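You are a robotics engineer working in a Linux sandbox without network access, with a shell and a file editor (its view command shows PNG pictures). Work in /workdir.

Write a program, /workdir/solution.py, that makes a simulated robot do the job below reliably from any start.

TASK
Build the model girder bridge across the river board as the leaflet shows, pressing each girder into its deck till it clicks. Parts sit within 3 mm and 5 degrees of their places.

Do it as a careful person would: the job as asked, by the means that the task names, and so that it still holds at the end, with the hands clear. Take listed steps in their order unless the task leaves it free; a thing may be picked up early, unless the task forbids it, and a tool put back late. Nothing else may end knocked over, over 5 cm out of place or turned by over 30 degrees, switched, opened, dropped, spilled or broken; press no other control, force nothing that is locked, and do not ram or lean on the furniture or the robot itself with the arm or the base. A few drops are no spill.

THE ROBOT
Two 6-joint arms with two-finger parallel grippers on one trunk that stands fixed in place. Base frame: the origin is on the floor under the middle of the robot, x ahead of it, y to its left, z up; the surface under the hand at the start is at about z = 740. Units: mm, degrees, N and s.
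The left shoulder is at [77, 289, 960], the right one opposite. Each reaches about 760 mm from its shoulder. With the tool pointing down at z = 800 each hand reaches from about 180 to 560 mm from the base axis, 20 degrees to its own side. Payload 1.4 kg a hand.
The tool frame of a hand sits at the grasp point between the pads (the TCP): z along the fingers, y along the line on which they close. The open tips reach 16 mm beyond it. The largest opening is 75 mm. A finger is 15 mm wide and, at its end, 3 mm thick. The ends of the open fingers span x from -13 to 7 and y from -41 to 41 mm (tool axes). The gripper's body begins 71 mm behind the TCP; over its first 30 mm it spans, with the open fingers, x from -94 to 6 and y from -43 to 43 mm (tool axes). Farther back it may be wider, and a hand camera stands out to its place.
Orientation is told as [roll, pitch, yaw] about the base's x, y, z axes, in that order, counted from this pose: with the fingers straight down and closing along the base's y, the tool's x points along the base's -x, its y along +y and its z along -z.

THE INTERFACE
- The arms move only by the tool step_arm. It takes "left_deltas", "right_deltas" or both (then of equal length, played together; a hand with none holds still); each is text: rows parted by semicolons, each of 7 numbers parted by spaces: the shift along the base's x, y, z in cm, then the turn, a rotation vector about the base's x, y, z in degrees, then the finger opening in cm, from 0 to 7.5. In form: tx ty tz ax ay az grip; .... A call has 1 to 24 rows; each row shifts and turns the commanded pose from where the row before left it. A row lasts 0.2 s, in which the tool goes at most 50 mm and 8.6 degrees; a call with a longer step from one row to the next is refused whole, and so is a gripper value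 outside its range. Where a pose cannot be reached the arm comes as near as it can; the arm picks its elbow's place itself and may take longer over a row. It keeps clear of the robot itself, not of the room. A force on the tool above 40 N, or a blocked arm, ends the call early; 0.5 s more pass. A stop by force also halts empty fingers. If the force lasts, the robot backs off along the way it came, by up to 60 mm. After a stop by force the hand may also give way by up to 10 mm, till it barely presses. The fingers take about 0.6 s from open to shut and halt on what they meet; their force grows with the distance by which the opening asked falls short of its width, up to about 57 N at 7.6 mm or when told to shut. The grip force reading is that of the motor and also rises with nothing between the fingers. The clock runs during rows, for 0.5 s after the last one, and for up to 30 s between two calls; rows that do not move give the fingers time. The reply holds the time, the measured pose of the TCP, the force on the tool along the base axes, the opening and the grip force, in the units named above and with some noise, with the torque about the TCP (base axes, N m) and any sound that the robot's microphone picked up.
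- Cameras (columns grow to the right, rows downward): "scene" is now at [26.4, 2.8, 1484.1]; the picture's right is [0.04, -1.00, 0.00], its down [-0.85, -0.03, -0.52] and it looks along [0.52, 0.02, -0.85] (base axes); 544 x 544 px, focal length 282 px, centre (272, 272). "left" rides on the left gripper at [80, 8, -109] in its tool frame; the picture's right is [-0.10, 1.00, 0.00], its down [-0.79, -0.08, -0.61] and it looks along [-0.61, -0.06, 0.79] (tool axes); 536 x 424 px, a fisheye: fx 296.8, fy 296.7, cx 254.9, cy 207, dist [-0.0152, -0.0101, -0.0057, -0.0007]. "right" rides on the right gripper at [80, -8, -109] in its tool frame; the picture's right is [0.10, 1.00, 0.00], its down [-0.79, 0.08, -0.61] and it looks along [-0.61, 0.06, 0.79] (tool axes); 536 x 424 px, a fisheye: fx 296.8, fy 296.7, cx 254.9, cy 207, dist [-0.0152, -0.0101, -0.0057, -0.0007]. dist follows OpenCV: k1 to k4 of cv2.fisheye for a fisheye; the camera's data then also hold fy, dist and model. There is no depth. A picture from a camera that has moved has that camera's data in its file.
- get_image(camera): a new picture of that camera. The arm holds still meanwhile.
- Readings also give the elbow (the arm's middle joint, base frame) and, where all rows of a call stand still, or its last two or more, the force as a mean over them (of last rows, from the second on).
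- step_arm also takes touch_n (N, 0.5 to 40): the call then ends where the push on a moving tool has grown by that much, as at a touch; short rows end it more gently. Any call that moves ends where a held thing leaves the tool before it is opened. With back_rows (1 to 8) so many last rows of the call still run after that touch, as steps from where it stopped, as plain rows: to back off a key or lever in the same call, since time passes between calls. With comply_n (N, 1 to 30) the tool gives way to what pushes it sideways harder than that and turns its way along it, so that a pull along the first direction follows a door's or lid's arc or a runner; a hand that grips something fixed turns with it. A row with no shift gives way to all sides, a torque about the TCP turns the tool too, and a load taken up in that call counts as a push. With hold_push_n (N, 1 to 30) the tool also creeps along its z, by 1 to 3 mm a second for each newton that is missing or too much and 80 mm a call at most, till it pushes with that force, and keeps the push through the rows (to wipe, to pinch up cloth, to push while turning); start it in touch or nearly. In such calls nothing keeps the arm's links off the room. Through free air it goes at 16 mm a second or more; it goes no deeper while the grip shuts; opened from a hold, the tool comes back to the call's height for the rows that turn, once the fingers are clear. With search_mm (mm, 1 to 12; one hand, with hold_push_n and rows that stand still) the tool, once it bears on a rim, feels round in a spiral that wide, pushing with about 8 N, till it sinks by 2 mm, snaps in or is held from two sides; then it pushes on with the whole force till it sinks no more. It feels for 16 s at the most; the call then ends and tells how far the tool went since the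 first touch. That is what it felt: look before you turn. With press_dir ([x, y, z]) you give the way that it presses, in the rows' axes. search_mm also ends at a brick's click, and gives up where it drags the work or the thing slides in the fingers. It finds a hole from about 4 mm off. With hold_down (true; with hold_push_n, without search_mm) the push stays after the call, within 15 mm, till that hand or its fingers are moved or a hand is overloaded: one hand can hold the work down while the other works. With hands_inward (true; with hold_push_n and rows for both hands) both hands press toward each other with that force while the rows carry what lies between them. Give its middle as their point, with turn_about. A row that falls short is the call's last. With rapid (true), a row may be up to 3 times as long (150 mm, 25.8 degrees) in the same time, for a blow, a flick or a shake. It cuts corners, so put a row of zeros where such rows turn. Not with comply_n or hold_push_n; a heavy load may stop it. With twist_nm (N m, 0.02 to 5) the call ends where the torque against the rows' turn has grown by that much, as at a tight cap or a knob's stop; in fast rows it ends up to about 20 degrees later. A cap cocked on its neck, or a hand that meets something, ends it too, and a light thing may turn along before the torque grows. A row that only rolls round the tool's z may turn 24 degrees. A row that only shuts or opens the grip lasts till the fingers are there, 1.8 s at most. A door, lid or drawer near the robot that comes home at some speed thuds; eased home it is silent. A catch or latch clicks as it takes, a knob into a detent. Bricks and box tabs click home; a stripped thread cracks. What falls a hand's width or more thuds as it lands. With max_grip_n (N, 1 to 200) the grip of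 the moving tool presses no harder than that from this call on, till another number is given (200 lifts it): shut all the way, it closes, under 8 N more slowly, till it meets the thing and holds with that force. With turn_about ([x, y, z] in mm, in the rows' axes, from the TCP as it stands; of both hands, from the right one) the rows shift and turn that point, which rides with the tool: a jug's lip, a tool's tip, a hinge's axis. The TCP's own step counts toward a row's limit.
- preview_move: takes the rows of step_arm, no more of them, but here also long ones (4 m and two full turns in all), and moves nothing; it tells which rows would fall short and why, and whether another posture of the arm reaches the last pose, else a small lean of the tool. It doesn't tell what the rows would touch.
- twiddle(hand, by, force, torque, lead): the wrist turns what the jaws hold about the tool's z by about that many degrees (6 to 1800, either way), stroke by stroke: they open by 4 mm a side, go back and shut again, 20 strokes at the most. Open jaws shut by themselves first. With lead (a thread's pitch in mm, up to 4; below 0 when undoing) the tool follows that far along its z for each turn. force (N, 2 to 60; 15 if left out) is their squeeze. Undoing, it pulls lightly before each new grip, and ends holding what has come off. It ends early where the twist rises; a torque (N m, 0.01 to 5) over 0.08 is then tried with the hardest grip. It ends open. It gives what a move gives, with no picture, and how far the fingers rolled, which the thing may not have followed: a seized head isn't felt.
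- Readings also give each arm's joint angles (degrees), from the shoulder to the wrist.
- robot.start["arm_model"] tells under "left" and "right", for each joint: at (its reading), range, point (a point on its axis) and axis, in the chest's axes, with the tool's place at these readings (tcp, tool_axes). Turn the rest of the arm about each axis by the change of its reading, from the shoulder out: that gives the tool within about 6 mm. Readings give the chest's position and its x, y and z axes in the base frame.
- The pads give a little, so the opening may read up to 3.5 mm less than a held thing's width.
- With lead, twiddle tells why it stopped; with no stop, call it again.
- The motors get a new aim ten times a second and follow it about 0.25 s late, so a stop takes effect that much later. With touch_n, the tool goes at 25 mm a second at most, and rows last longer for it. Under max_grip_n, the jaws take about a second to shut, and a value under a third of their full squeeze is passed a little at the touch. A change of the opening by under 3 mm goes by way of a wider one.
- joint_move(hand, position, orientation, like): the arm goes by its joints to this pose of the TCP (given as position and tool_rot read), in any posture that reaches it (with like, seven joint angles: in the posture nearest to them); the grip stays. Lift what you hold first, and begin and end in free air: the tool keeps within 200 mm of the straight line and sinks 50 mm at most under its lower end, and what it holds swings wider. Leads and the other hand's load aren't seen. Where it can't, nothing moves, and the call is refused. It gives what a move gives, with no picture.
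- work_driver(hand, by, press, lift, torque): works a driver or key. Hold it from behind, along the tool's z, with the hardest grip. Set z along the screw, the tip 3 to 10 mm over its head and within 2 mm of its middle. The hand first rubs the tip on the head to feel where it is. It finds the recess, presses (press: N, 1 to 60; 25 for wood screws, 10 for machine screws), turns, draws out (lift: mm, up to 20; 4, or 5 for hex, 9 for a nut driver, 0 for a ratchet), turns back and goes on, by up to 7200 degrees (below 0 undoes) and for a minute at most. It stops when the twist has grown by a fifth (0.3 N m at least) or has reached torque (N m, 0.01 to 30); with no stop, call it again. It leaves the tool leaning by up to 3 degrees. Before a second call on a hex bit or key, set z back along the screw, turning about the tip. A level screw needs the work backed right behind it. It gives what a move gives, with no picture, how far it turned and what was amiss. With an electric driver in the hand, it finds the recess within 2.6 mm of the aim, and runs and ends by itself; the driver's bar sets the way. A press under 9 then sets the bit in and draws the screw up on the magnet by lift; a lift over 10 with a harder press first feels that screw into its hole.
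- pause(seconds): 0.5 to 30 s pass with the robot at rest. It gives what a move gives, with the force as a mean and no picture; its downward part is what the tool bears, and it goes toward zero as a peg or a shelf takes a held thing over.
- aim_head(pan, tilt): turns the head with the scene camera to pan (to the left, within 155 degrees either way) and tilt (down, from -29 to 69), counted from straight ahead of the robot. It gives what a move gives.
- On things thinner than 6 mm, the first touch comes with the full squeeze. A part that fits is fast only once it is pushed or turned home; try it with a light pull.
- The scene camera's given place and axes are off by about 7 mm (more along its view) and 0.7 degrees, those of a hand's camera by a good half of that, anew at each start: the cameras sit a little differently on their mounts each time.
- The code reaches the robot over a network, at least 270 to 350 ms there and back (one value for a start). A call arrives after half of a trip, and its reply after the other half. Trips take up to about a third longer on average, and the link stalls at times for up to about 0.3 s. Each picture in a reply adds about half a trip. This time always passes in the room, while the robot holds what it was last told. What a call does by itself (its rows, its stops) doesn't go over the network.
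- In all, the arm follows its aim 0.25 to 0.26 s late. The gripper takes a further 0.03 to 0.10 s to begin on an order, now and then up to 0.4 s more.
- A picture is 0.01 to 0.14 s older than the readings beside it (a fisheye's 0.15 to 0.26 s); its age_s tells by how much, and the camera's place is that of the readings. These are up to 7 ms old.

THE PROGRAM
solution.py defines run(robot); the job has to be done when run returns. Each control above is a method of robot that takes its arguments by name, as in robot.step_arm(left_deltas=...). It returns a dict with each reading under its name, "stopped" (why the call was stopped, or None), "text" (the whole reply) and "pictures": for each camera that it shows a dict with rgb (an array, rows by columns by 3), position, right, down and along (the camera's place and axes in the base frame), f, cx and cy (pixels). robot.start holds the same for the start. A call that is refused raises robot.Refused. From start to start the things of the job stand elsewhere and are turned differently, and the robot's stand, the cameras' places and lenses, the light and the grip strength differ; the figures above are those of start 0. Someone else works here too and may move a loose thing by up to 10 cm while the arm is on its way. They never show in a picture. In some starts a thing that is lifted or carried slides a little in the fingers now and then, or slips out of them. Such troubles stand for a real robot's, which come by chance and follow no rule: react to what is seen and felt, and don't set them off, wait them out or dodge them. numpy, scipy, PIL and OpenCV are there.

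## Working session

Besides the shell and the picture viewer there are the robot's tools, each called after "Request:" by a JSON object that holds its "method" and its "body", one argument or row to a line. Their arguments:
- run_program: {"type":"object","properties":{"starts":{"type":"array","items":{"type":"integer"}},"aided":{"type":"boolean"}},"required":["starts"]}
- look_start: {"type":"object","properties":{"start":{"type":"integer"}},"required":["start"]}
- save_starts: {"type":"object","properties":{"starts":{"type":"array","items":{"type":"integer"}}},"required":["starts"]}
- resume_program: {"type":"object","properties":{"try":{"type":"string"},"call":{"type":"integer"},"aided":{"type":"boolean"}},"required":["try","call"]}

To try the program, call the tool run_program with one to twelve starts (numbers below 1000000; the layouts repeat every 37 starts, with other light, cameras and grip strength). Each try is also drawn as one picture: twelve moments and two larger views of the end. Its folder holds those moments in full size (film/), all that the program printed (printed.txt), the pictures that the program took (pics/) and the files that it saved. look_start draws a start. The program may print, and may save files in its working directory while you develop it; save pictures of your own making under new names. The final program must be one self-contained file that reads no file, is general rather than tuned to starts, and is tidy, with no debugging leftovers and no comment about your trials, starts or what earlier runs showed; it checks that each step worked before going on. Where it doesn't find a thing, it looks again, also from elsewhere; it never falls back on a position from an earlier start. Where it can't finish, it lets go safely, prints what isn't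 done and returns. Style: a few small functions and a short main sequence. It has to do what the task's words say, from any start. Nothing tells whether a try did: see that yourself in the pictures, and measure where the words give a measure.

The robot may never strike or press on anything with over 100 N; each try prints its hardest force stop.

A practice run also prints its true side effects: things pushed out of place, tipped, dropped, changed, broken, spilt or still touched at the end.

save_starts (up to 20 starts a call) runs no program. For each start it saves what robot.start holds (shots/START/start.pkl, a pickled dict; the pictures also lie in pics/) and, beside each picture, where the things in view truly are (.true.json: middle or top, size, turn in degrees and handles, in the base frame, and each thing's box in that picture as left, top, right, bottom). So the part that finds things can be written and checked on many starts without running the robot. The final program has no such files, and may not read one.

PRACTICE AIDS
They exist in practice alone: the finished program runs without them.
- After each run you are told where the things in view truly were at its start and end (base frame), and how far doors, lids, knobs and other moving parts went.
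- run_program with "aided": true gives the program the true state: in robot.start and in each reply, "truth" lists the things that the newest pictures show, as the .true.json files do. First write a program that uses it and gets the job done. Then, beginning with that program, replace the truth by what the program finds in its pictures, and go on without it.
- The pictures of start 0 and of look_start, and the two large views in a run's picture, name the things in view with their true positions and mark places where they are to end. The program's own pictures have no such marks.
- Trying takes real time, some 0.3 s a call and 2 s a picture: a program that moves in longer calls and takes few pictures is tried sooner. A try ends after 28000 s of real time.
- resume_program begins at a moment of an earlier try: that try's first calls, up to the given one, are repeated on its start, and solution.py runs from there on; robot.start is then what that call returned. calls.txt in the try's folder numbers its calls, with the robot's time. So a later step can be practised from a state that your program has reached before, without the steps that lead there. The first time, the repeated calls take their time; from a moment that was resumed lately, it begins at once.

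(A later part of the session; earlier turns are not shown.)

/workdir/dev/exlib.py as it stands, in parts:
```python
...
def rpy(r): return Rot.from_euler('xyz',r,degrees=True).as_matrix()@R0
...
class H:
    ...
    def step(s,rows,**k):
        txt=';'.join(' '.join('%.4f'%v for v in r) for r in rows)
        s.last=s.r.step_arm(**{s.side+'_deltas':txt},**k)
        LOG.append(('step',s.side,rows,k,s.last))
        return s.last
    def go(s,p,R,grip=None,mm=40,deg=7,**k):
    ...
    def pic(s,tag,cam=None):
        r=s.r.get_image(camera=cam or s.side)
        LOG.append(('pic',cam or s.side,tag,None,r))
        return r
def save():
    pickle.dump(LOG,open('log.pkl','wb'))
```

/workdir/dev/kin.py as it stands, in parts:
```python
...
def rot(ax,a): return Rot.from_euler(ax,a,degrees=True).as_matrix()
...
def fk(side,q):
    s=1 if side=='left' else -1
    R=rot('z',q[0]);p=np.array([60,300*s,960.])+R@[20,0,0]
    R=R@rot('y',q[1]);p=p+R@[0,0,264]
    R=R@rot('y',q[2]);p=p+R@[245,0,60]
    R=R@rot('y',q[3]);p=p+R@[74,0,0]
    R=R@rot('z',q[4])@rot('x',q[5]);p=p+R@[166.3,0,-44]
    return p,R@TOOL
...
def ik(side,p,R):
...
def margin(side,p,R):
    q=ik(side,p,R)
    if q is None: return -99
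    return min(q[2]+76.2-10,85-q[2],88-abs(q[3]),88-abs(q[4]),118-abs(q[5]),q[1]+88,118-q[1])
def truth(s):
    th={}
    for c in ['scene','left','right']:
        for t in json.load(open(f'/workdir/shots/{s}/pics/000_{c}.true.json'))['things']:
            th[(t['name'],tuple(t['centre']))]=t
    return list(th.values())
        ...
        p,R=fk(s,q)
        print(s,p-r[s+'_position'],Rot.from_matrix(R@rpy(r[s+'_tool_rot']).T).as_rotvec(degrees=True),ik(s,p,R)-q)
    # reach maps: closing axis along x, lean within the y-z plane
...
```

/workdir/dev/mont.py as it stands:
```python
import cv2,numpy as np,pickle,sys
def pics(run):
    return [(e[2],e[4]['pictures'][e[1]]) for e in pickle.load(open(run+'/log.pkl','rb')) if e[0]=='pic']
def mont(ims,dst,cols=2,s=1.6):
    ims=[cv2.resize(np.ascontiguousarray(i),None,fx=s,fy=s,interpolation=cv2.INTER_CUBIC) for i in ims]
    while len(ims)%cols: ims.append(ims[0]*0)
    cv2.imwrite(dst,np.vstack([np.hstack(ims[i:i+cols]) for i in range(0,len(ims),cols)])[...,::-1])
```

```bash
cd /workdir
cd dev; cat > vis0.py <<'E'
import cv2, numpy as np
from scipy.spatial import ConvexHull
from scipy.spatial.transform import Rotation

def pose(shift=(0,0,0), turn=np.eye(3)):
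    T=np.eye(4); T[:3,:3],T[:3,3]=turn,shift; return T
def spin(axis,deg): return Rotation.from_euler(axis,deg,degrees=True).as_matrix()
def twist(v): return pose(v[:3],Rotation.from_rotvec(v[3:],degrees=True).as_matrix())
def untwist(T): return np.r_[T[:3,3],Rotation.from_matrix(T[:3,:3]).as_rotvec(degrees=True)]
def carry(T,p): return np.asarray(p,float)@T[:3,:3].T+T[:3,3]
inv=np.linalg.inv
class View:
    def __init__(s,pic):
        s.pic=pic; s.rgb=pic['rgb'].astype(np.float32)
        s.read=pose(pic['position'],Rotation.from_matrix(np.array([pic['right'],pic['down'],pic['along']]).T).as_matrix())
        s.T=s.read.copy()
    def pixels(s,c):
        p=s.pic; r=np.hypot(c[...,0],c[...,1])+1e-9
        if 'dist' in p:
            t=np.arctan2(r,c[...,2]); k=np.polyval([*p['dist'][::-1],1],np.minimum(t,1.3)**2)*t/r
        else: k=1/np.maximum(c[...,2],1e-3)
        return np.stack([p['cx']+p['f']*k*c[...,0],p['cy']+p.get('fy',p['f'])*k*c[...,1]],-1)
    def rays(s,uv):
        p=s.pic; uv=np.asarray(uv,float); x=(uv[...,0]-p['cx'])/p['f']; y=(uv[...,1]-p['cy'])/p.get('fy',p['f'])
        r=np.hypot(x,y)+1e-9
        if 'dist' not in p: return np.stack([x,y,x*0+1],-1)
        t=r.copy()
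        for _ in range(10): t=r/np.polyval([*p['dist'][::-1],1],t*t)
        return np.stack([np.sin(t)*x/r,np.sin(t)*y/r,np.cos(t)],-1)
    def project(s,w): return s.pixels(carry(inv(s.T),w))
    def flat(s,T,xr,yr,step,interp=cv2.INTER_CUBIC):
        X,Y=np.meshgrid(np.arange(*xr,step),np.arange(*yr,step))
        uv=s.project(carry(T,np.stack([X,Y,X*0],-1))).astype(np.float32)
        return cv2.remap(s.rgb,uv[...,0],uv[...,1],interp)
def pnp(v,T,pts,uv):
    from scipy.optimize import least_squares
    f=lambda x:(v.project(carry(T@twist(x),pts))-uv).ravel()
    r=least_squares(f,np.zeros(6)); return T@twist(r.x),np.abs(r.fun).max()
def grid(im,xr,yr,step,every=10):
    im=np.ascontiguousarray(np.clip(im,0,255).astype('u1'))
    for x in range(int(np.ceil(xr[0]/every))*every,int(xr[1]),every):
        u=int(round((x-xr[0])/step)); cv2.line(im,(u,0),(u,8),(255,255,0)); cv2.putText(im,str(x),(u-10,20),0,0.35,(255,255,0))
        for y in range(int(np.ceil(yr[0]/every))*every,int(yr[1]),every): im[min(int(round((y-yr[0])/step)),len(im)-1),min(u,im.shape[1]-1)]=(0,255,255)
    for y in range(int(np.ceil(yr[0]/every))*every,int(yr[1]),every):
        u=int(round((y-yr[0])/step)); cv2.line(im,(0,u),(8,u),(255,255,0)); cv2.putText(im,str(y),(10,u+4),0,0.35,(255,255,0))
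    return im
E
cd ..; (cat dev/exlib.py; sed -n '1,/^def truth/p' dev/kin.py | head -n -1) > solution.py; cat >> solution.py <<'E'
def run(robot):
    L=H(robot,'left');R=H(robot,'right')
    def view(h,p,yaw,pitch,tag,off=(35,0,45),roll=0):
        Q=rot('x',roll)@rot('z',yaw)@rpy([0,pitch,0]); t=np.array(p)-Q@np.array(off)
        if margin(h.side,t,Q)<3: print('skip',tag,p,yaw,pitch); return
        q0,q1=ik(h.side,h.cp,h.cR),ik(h.side,t,Q)
        n=int(np.abs(q1-q0).max()/25)+1
        for k in range(1,n+1): h.go(*fk(h.side,q0+(q1-q0)*k/n))
        h.step([[0,0,0,0,0,0,h.grip]]*1)
        h.pic(tag)
    try:
        L.go([250,480,950],rpy([0,0,0]))
        # start 18: river (488,-24), decks (352,-126), girders around (422,-393)
        for h,s in ((R,-1),(L,1)):
            h.go([350,s*200,950],rpy([0,0,0]))
            for (dx,dy,yaw,pitch,off,roll) in [(0,0,0,-10,(20,0,190),0),(0,100,0,-10,(20,0,170),0),(0,180,0,-10,(25,0,80),0),(0,180,40,-20,(25,0,90),0),(0,180,-40,-20,(25,0,90),0),(0,180,0,-45,(15,0,100),0),(0,0,0,-30,(25,0,90),0),(0,0,-s*40,-30,(25,0,90),0),
                    (0,90,90,0,(0,0,100),-s*30),(0,90,-90,0,(0,0,100),-s*30),(0,90,90,0,(0,0,140),-s*45),(0,90,-90,0,(0,0,140),-s*45),(0,150,90,0,(0,0,110),0),(0,150,-90,0,(0,0,110),0),(0,90,-s*90,0,(0,0,110),-s*15),(-80,120,0,0,(0,0,150),0),(-100,200,0,0,(0,0,200),0),(0,120,0,-25,(15,0,250),0)]:
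                view(h,[488+dx,-24+s*dy,760],yaw,pitch,'river',off,roll)
            h.go([300,s*300,950],rpy([0,0,0]))
            if s<0:
                for yaw,pitch,off in ((5,0,(30,0,60)),(5,-30,(30,0,50)),(85,0,(25,0,60)),(-70,0,(25,0,60))):
                    view(R,[352,-126,768],yaw,pitch,'deck',off)
                view(R,[358,-190,768],5,0,'deck',(45,0,35))
                view(R,[358,-190,768],70,-35,'deck',(35,0,55))
                for yaw,pitch,off in ((5,0,(25,0,40)),(-40,0,(25,0,40)),(60,0,(25,0,40))):
                    view(R,[264,-98,761],yaw,pitch,'brace',off)
                R.go([300,-300,950],rpy([0,0,0]))
                for yaw,pitch,off in ((5,-30,(20,0,85)),(5,-40,(20,0,70)),(30,-35,(20,0,90)),(-20,-35,(20,0,90)),(90,-10,(0,0,100)),(-80,0,(10,0,90))):
                    view(R,[347,-400,790],yaw,pitch,'girder',off)
                R.go([250,-420,950],rpy([0,0,0]))
        for p,t in (([452,248,790],'abut'),([494,368,775],'pier'),([275,410,760],'foot')):
            for yaw,pitch in ((0,-30),(45,-30),(-45,-30),(10,0)):
                view(L,p,yaw,pitch,t,(25,0,85))
            L.go(L.cp+[0,0,40],L.cR)
        L.go([300,300,950],rpy([0,0,0]))
        for g in (7.5,5.8,4,2,0.5,0):
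            L.step([[0,0,0,0,0,0,g]]*3);L.pic('finger')
    finally:
        save()
E
```

```text
(no output)
```

Request:
{"method": "run_program", "body": {
  "starts": [18],
  "aided": true
}}

```text
start 18: the program crashed; ended at 454 s after 330 calls; force stops 0; side effects: none; picture: runs/009_start18/film.png
truly, at the start (base frame, mm): river board middle [488.0, -24.0, 755.0], turned -90.0 degrees; stone abutment middle [452.0, 248.0, 779.0], turned 91.0 degrees; stone abutment middle [523.0, 480.0, 773.0], turned 140.0 degrees; pointed pier footing middle [275.0, 410.0, 754.0], turned 113.0 degrees; stone pier middle [494.0, 368.0, 768.0], turned -107.0 degrees; top bracing middle [264.0, -98.0, 757.0], turned -86.0 degrees; top bracing middle [255.0, 52.0, 757.0], turned -86.0 degrees; bridge deck middle [352.0, -126.0, 760.0], turned -86.0 degrees; bridge deck middle [339.0, 90.0, 760.0], turned -86.0 degrees; lattice girder middle [347.0, -399.0, 787.0], turned -85.0 degrees; lattice girder middle [397.0, -395.0, 787.0], turned -85.0 degrees; lattice girder middle [447.0, -391.0, 787.0], turned -85.0 degrees; lattice girder middle [497.0, -387.0, 787.0], turned -85.0 degrees; masonry board middle [389.0, 308.0, 743.0], turned -87.0 degrees; deck board middle [303.0, -21.0, 746.0], turned -86.0 degrees; girder board middle [422.0, -393.0, 750.0], turned -85.0 degrees
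truly, at the end (base frame, mm): river board middle [488.0, -24.0, 755.0], turned -90.0 degrees; stone abutment middle [452.0, 248.0, 779.0], turned 91.0 degrees; stone abutment middle [523.0, 480.0, 773.0], turned 140.0 degrees; pointed pier footing middle [275.0, 410.0, 754.0], turned 113.0 degrees; stone pier middle [494.0, 368.0, 768.0], turned -107.0 degrees; top bracing middle [264.0, -98.0, 757.0], turned -86.0 degrees; top bracing middle [255.0, 52.0, 757.0], turned -86.0 degrees; bridge deck middle [352.0, -126.0, 760.0], turned -86.0 degrees; bridge deck middle [339.0, 90.0, 760.0], turned -86.0 degrees; lattice girder middle [347.0, -399.0, 787.0], turned -85.0 degrees; lattice girder middle [397.0, -395.0, 787.0], turned -85.0 degrees; lattice girder middle [447.0, -391.0, 787.0], turned -85.0 degrees; lattice girder middle [497.0, -387.0, 787.0], turned -85.0 degrees; masonry board middle [389.0, 308.0, 743.0], turned -87.0 degrees; girder board middle [422.0, -393.0, 750.0], turned -85.0 degrees
89.7, 14.7] [] 427.3
left go [489.2 290.9 893.3] err [ 0.4  0.8 -0.8] [0.2 0.2 0.3] stop None F [7.2, -0.6, 1.1] j [-0.2, 37.9, 0.0, 73.1, 59.3, 88.5, 7.2] [] 428.5
left go [488.1 330.6 874.9] err [ 0.2 -1.3 -2.1] [-0.   0.4  0.4] stop None F [5.0, 1.3, 0.4] j [-5.1, 29.6, 0.0, 91.5, 39.5, 86.7, -0.5] [] 429.9
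left go [473.2 368.  861.1] err [-0.6 -0.9 -2.2] [-0.   0.4  0.4] stop None F [4.8, 1.7, -0.8] j [-10.3, 21.0, 0.0, 110.2, 19.5, 85.1, -8.6] [] 431.4
left go [473.1 359.3 859.2] err [ 2.1 -0.8  0.7] [-0.2 -0.4 -0.4] stop None F [-3.0, 0.9, -1.2] j [-6.8, 22.6, 0.0, 107.1, 23.4, 96.7, 14.1] [] 434.8
left go [479.3 353.3 861.1] err [ 1.6 -1.1  0.5] [-0.3 -0.3 -0.4] stop None F [0.5, 1.3, -0.4] j [-3.2, 24.4, 0.0, 103.9, 28.0, 109.0, 37.4] [] 436.5
left go [468.7 359.6 856.8] err [ 0.9 -0.5  0.9] [ 0.3 -0.3  0.6] stop None F [-2.7, -0.3, 0.9] j [-6.2, 25.6, 0.0, 101.9, 30.9, 98.7, 14.5] [] 439.9
left go [464.8 368.2 855.7] err [ 1.4  0.  -0.2] [ 0.2 -0.3  0.3] stop None F [-5.9, -0.7, -0.7] j [-9.7, 26.9, 0.0, 99.9, 33.5, 87.0, -9.7] [] 441.6
left go [468.6 376.6 856.8] err [ 0.8 -0.   0. ] [ 0.  -0.1  0.5] stop None F [-5.4, -2.3, 0.5] j [-13.1, 28.2, 0.0, 97.7, 36.5, 75.5, -33.4] [] 443.2
left go [479.3 382.7 861.1] err [ 0.2 -0.1  0.1] [ 0.1 -0.1  0.5] stop None F [-6.2, -3.1, -1.0] j [-16.4, 29.1, 0.0, 96.1, 38.9, 64.2, -57.3] [] 445.0
left go [500.6 385.5 862.5] err [ 0.7 -1.  -0.3] [-0.2 -0.2 -0.1] stop None F [-6.5, -1.4, -0.8] j [-14.0, 40.8, 0.0, 75.4, 53.3, 72.4, -38.3] [] 448.4
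left go [514.  381.2 862.8] err [ 1.1 -0.7  0.7] [-0.4 -0.6 -0.1] stop None F [-8.4, -1.2, -0.6] j [-11.6, 52.0, 0.0, 55.3, 67.1, 80.8, -18.8] [] 449.9
left go [518.6 372.3 860. ] err [ 0.9 -0.2 -0.9] [-0.4 -0.3 -0.2] stop None F [-6.8, -0.5, -1.3] j [-9.1, 63.9, 0.0, 34.5, 81.4, 89.6, 0.7] [] 451.4
left go [518.6 372.3 900. ] err [ 32.9   4.5 -18.2] [ 1.  -8.4 -0.2] stop None F [-10.3, -1.1, -3.6] j [-9.1, 65.4, 0.0, 25.6, 80.7, 89.6, 0.7] [] 454.1
Traceback (most recent call last):
  File "solution.py", line 98, in run
    view(L,p,yaw,pitch,t,(25,0,85))
    ~~~~^^^^^^^^^^^^^^^^^^^^^^^^^^^
  File "solution.py", line 72, in view
    n=int(np.abs(q1-q0).max()/25)+1
                 ~~^~~
TypeError: unsupported operand type(s) for -: 'float' and 'NoneType'
```

```bash
cd /workdir; grep skip runs/009_start18/printed.txt; cd dev; python3 - <<'E'
from mont import *
P=pics('../runs/009_start18')
print([(i,t) for i,(t,p) in enumerate(P)])
def g(i):
    im=np.ascontiguousarray(P[i][1]['rgb'][::-1,::-1]); cv2.putText(im,str(i),(10,60),0,2,(255,255,0),3); return im
mont([g(i) for i in range(len(P))],'../v/a.png',8,0.42)
E
```

```text
skip river [488, -24, 760] 0 -10
skip river [488, -24, 760] 0 -10
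[(0, 'river'), (1, 'river'), (2, 'river'), (3, 'river'), (4, 'river'), (5, 'river'), (6, 'river'), (7, 'river'), (8, 'river'), (9, 'river'), (10, 'river'), (11, 'river'), (12, 'river'), (13, 'river'), (14, 'river'), (15, 'river'), (16, 'river'), (17, 'deck'), (18, 'deck'), (19, 'deck'), (20, 'deck'), (21, 'deck'), (22, 'deck'), (23, 'brace'), (24, 'brace'), (25, 'brace'), (26, 'girder'), (27, 'girder'), (28, 'girder'), (29, 'girder'), (30, 'girder'), (31, 'girder'), (32, 'river'), (33, 'river'), (34, 'river'), (35, 'river'), (36, 'river'), (37, 'river'), (38, 'river'), (39, 'river'), (40, 'river'), (41, 'river'), (42, 'river'), (43, 'river'), (44, 'river'), (45, 'river'), (46, 'river'), (47, 'river'), (48, 'river'), (49, 'abut'), (50, 'abut'), (51, 'abut'), (52, 'abut'), (53, 'pier'), (54, 'pier'), (55, 'pier'), (56, 'pier')]
```

View /workdir/v/a.png

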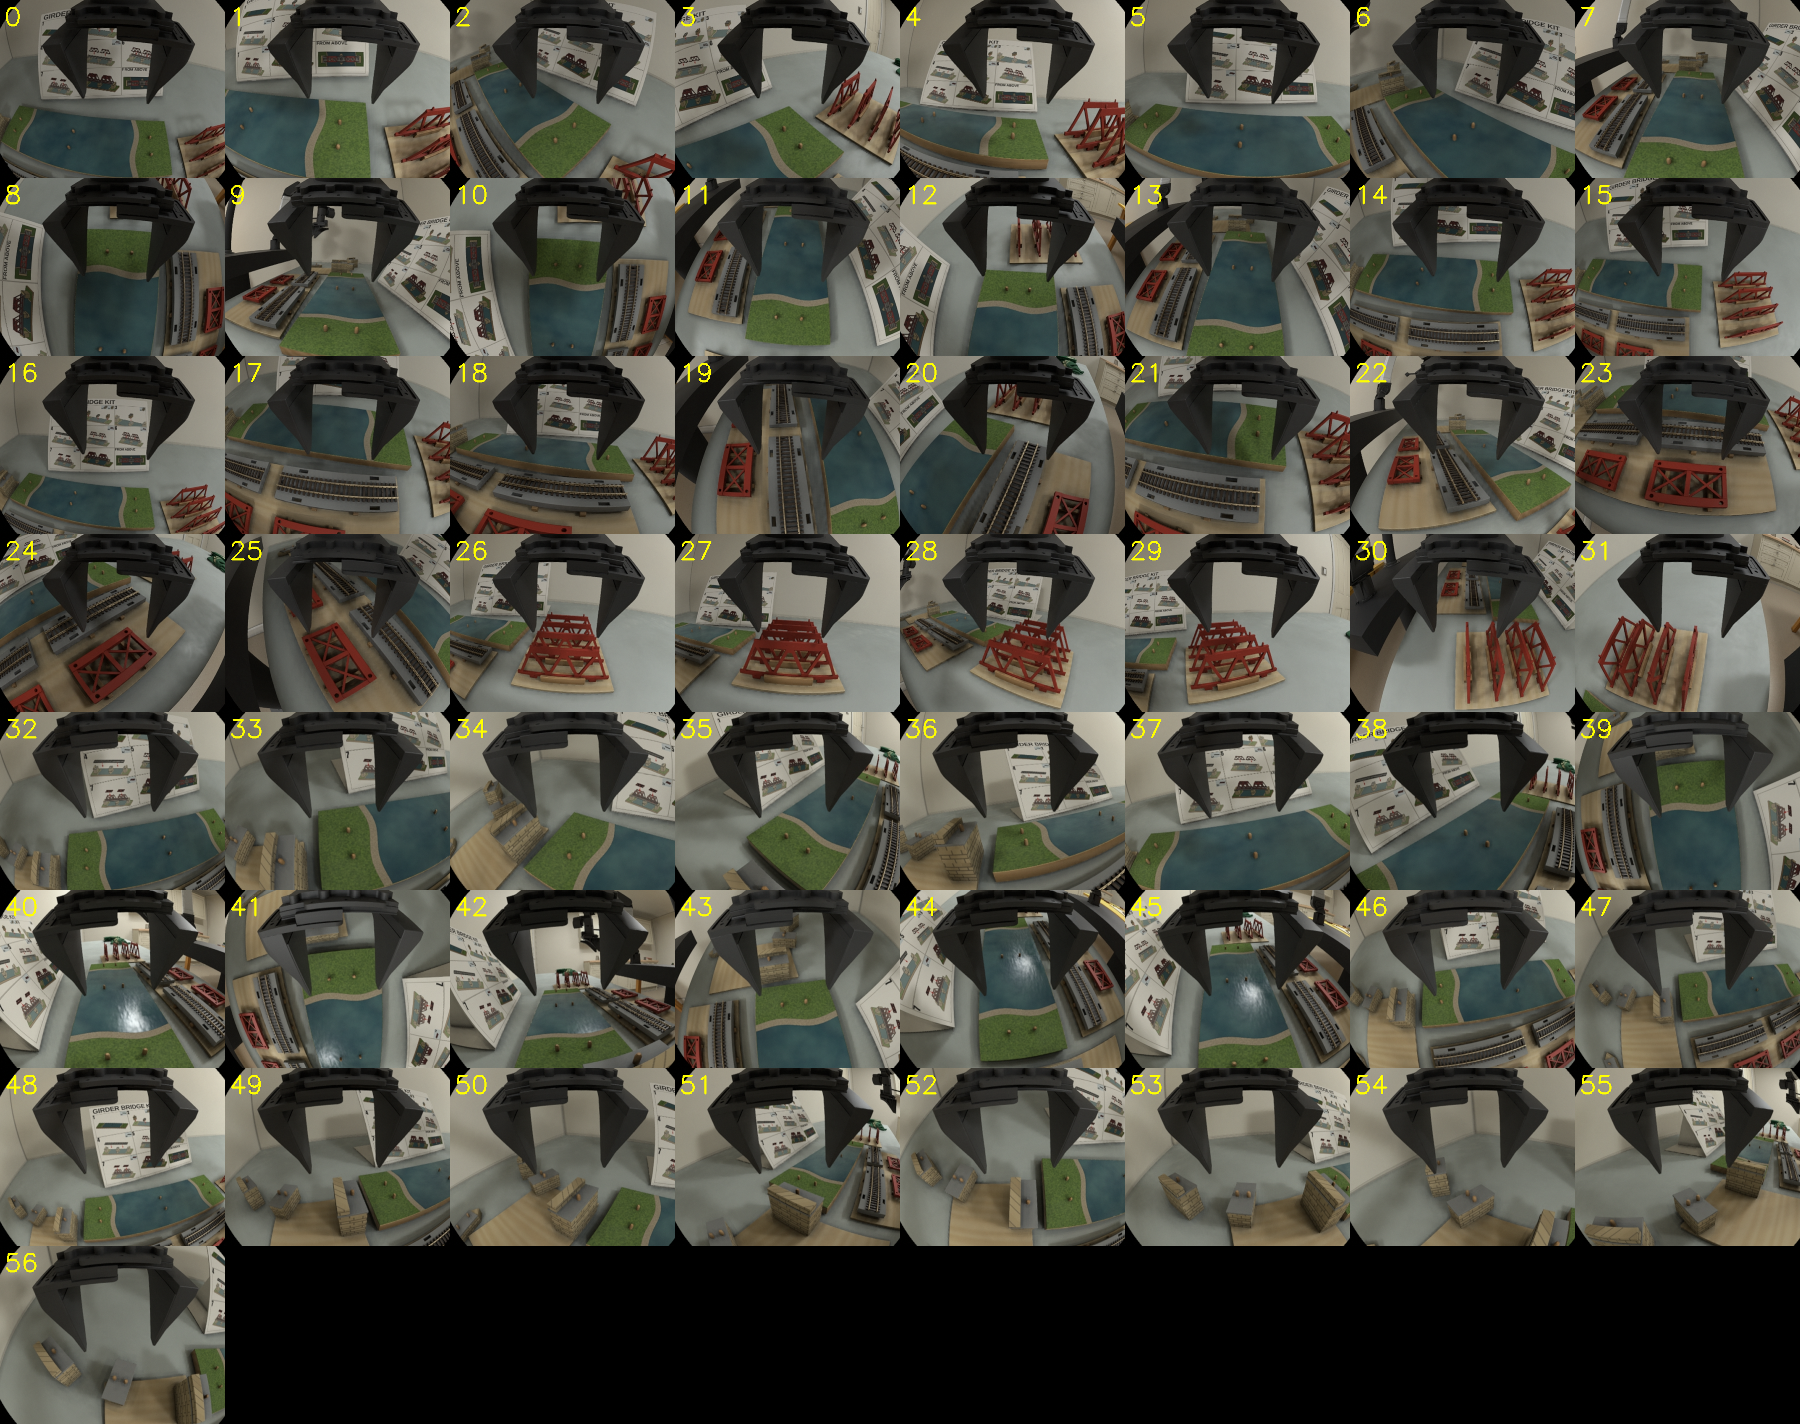

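```bash
cd /workdir/dev; cat >> mont.py <<'E'
def zoom(pic,x0,y0,x1,y1,s,gain=1.5):
    im=np.clip(pic['rgb'][y0:y1,x0:x1]*gain,0,255).astype('u1')
    im=np.ascontiguousarray(cv2.resize(im,None,fx=s,fy=s,interpolation=cv2.INTER_CUBIC))
    for x in range((x0//20+1)*20,x1,20):
        u=int((x-x0+.5)*s); cv2.line(im,(u,0),(u,8),(255,255,0)); cv2.putText(im,str(x),(u-12,20),0,0.4,(255,255,0))
    for y in range((y0//20+1)*20,y1,20):
        u=int((y-y0+.5)*s); cv2.line(im,(0,u),(8,u),(255,255,0)); cv2.putText(im,str(y),(10,u+4),0,0.4,(255,255,0))
    return im
E
python3 - <<'E'
from mont import *
P=pics('../runs/009_start18')
a=zoom(P[27][1],110,30,420,210,5,1.6)
b=zoom(P[23][1],110,10,420,170,5,1.8)
cv2.imwrite('../v/a.png',np.vstack([a,b])[...,::-1])
E
```

```text
(no output)
```

View /workdir/v/a.png

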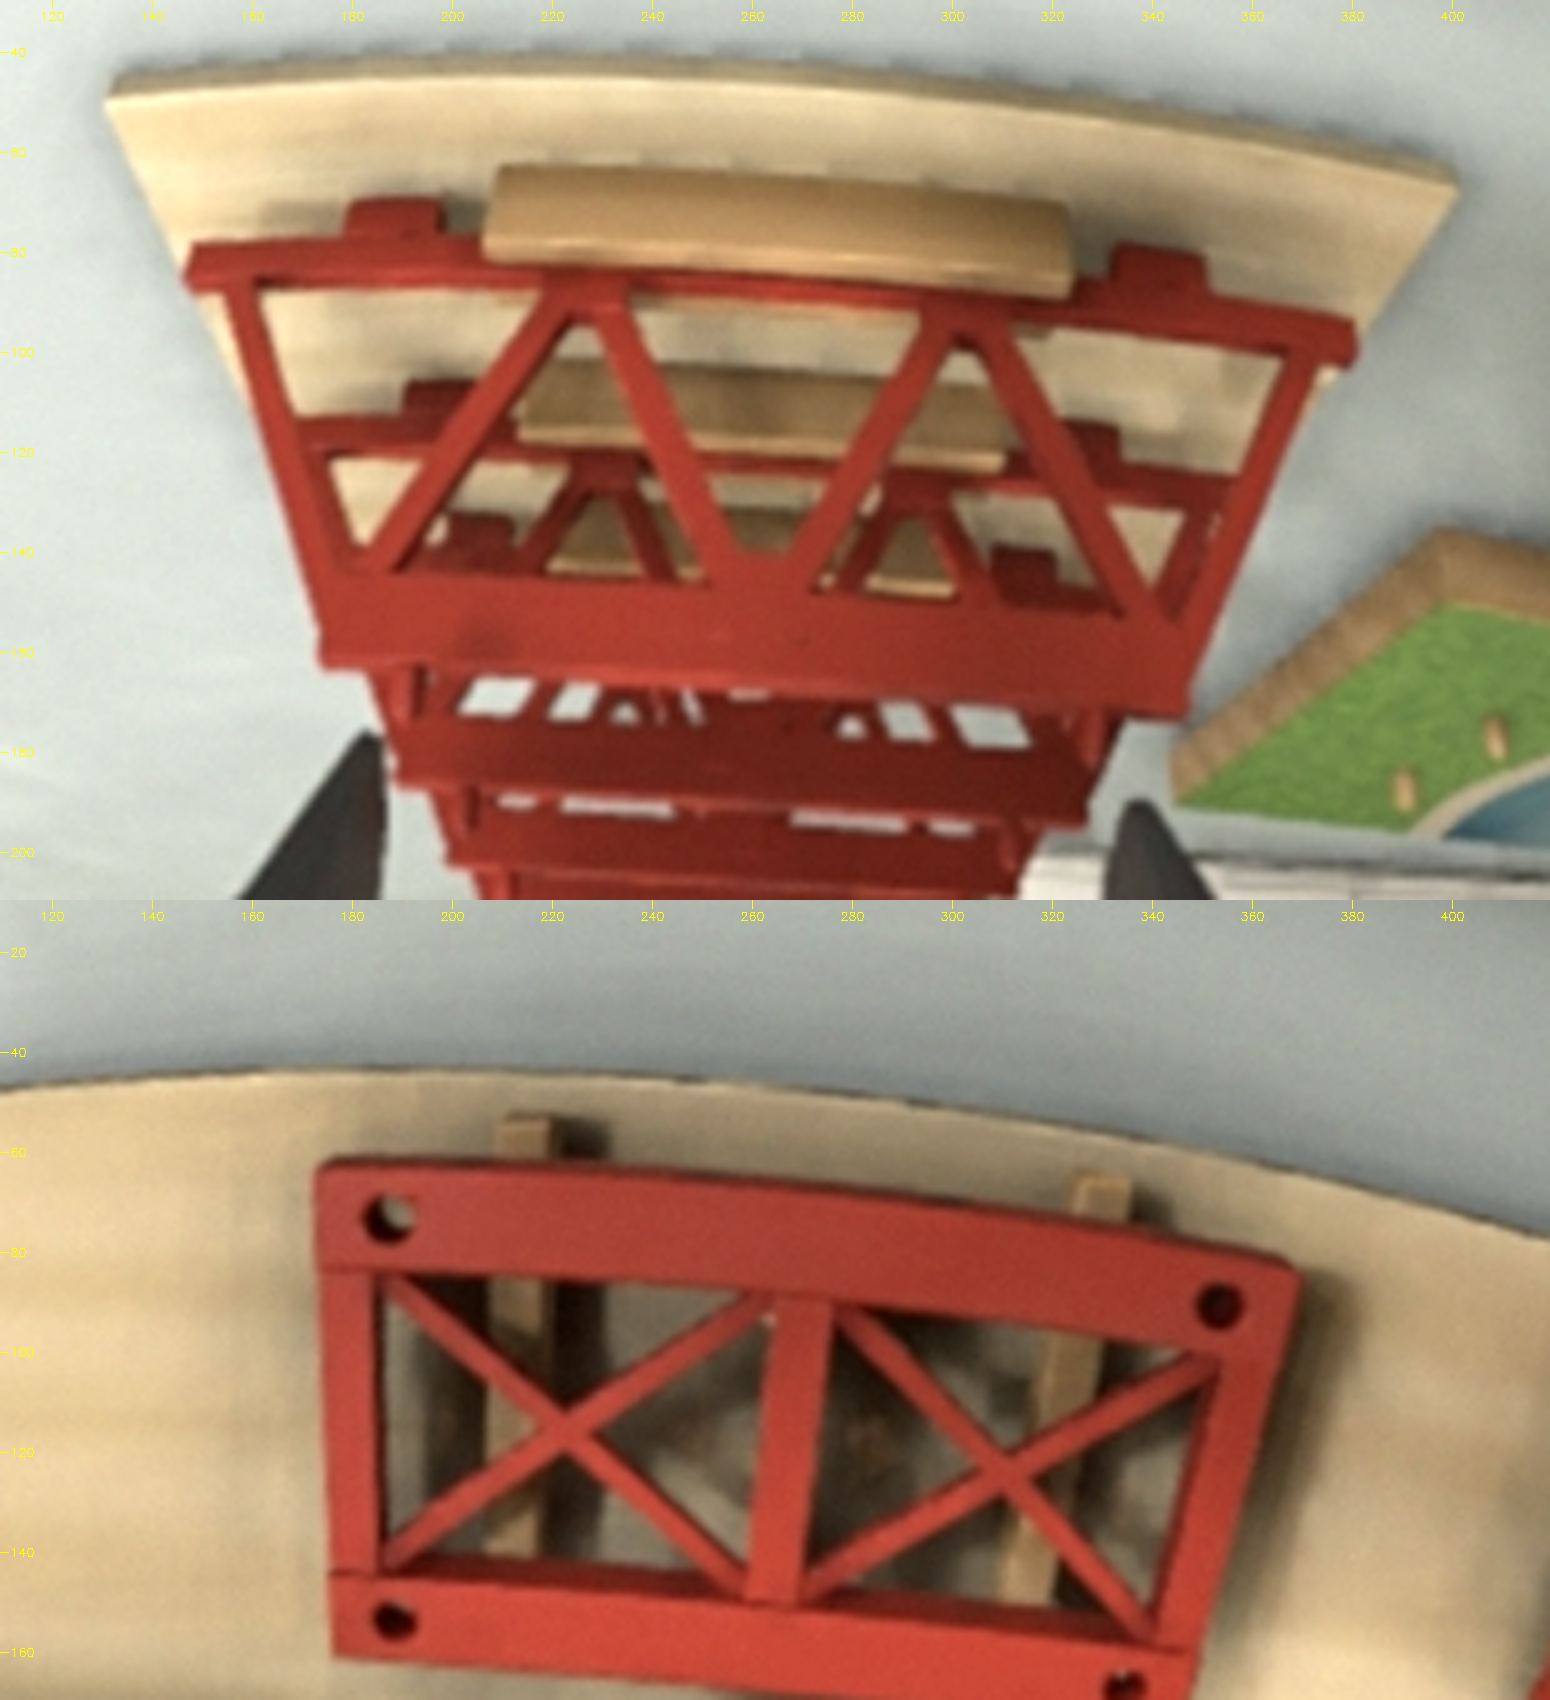

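```bash
cd /workdir/dev; python3 - <<'E'
from mont import *
from vis0 import *
P=pics('../runs/009_start18')
# bracing top face by its corners
v=View(P[23][1])
T,e=pnp(v,pose([264,-98,761],spin('z',94)),np.array([[-50,29,0],[50,29,0],[-50,-29,0],[50,-29,0.]]),np.array([[172.3,63.5],[369.5,84.5],[175.5,160],[346,172.5]])); print(e)
a=grid(v.flat(T,(-60,60),(-36,36),.125)*1.8,(-60,60),(-36,36),.125,5)
# girder face: turn of the camera from the bracing is not valid here, so use chord ends and the board's front corners
v=View(P[27][1])
G=pose([347,-399,747],spin('z',95))
from scipy.optimize import least_squares
def f(x):
    pts=[[-85,2.5,8],[85,2.5,8],[-x[6],2.5,x[7]],[x[6],2.5,x[7]],[-95,25,-1],[95,25,-1]]
    return np.r_[(v.project(carry(G@twist(x[:6]),pts))-[[148,78],[380,94],[174,162.5],[347,172.5],[130.5,49],[401,66.5]]).ravel(),x[:6]*.02]
r=least_squares(f,[0,0,0,0,0,0,56,72]);print(r.x.round(1),r.fun.round(1))
F=G@twist(r.x[:6])@pose([0,2.5,0],spin('x',90))
b=grid(v.flat(F,(-90,90),(-6,90),.125)*1.6,(-90,90),(-6,90),.125,5)
a=np.pad(a,((0,0),(0,b.shape[1]-a.shape[1]),(0,0)))
cv2.imwrite('../v/a.png',np.vstack([a,b])[...,::-1])
a=zoom(P[21][1],130,10,430,170,4,2)
b=zoom(P[51][1],150,10,450,170,4,2)
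c=zoom(P[53][1],150,10,450,170,4,2)
cv2.imwrite('../v/b.png',np.vstack([a,b,c])[...,::-1])
E
```

```text
1.7533216720996734
[ 2.2 -8.7  6.  -7.5  0.2  2.7 50.5 77.8] [-0.4  0.1  0.4 -0.8  0.  -0.3  0.   0.3  0.3  0.1 -0.3  0.5  0.  -0.2
  0.1 -0.1  0.   0.1]
```

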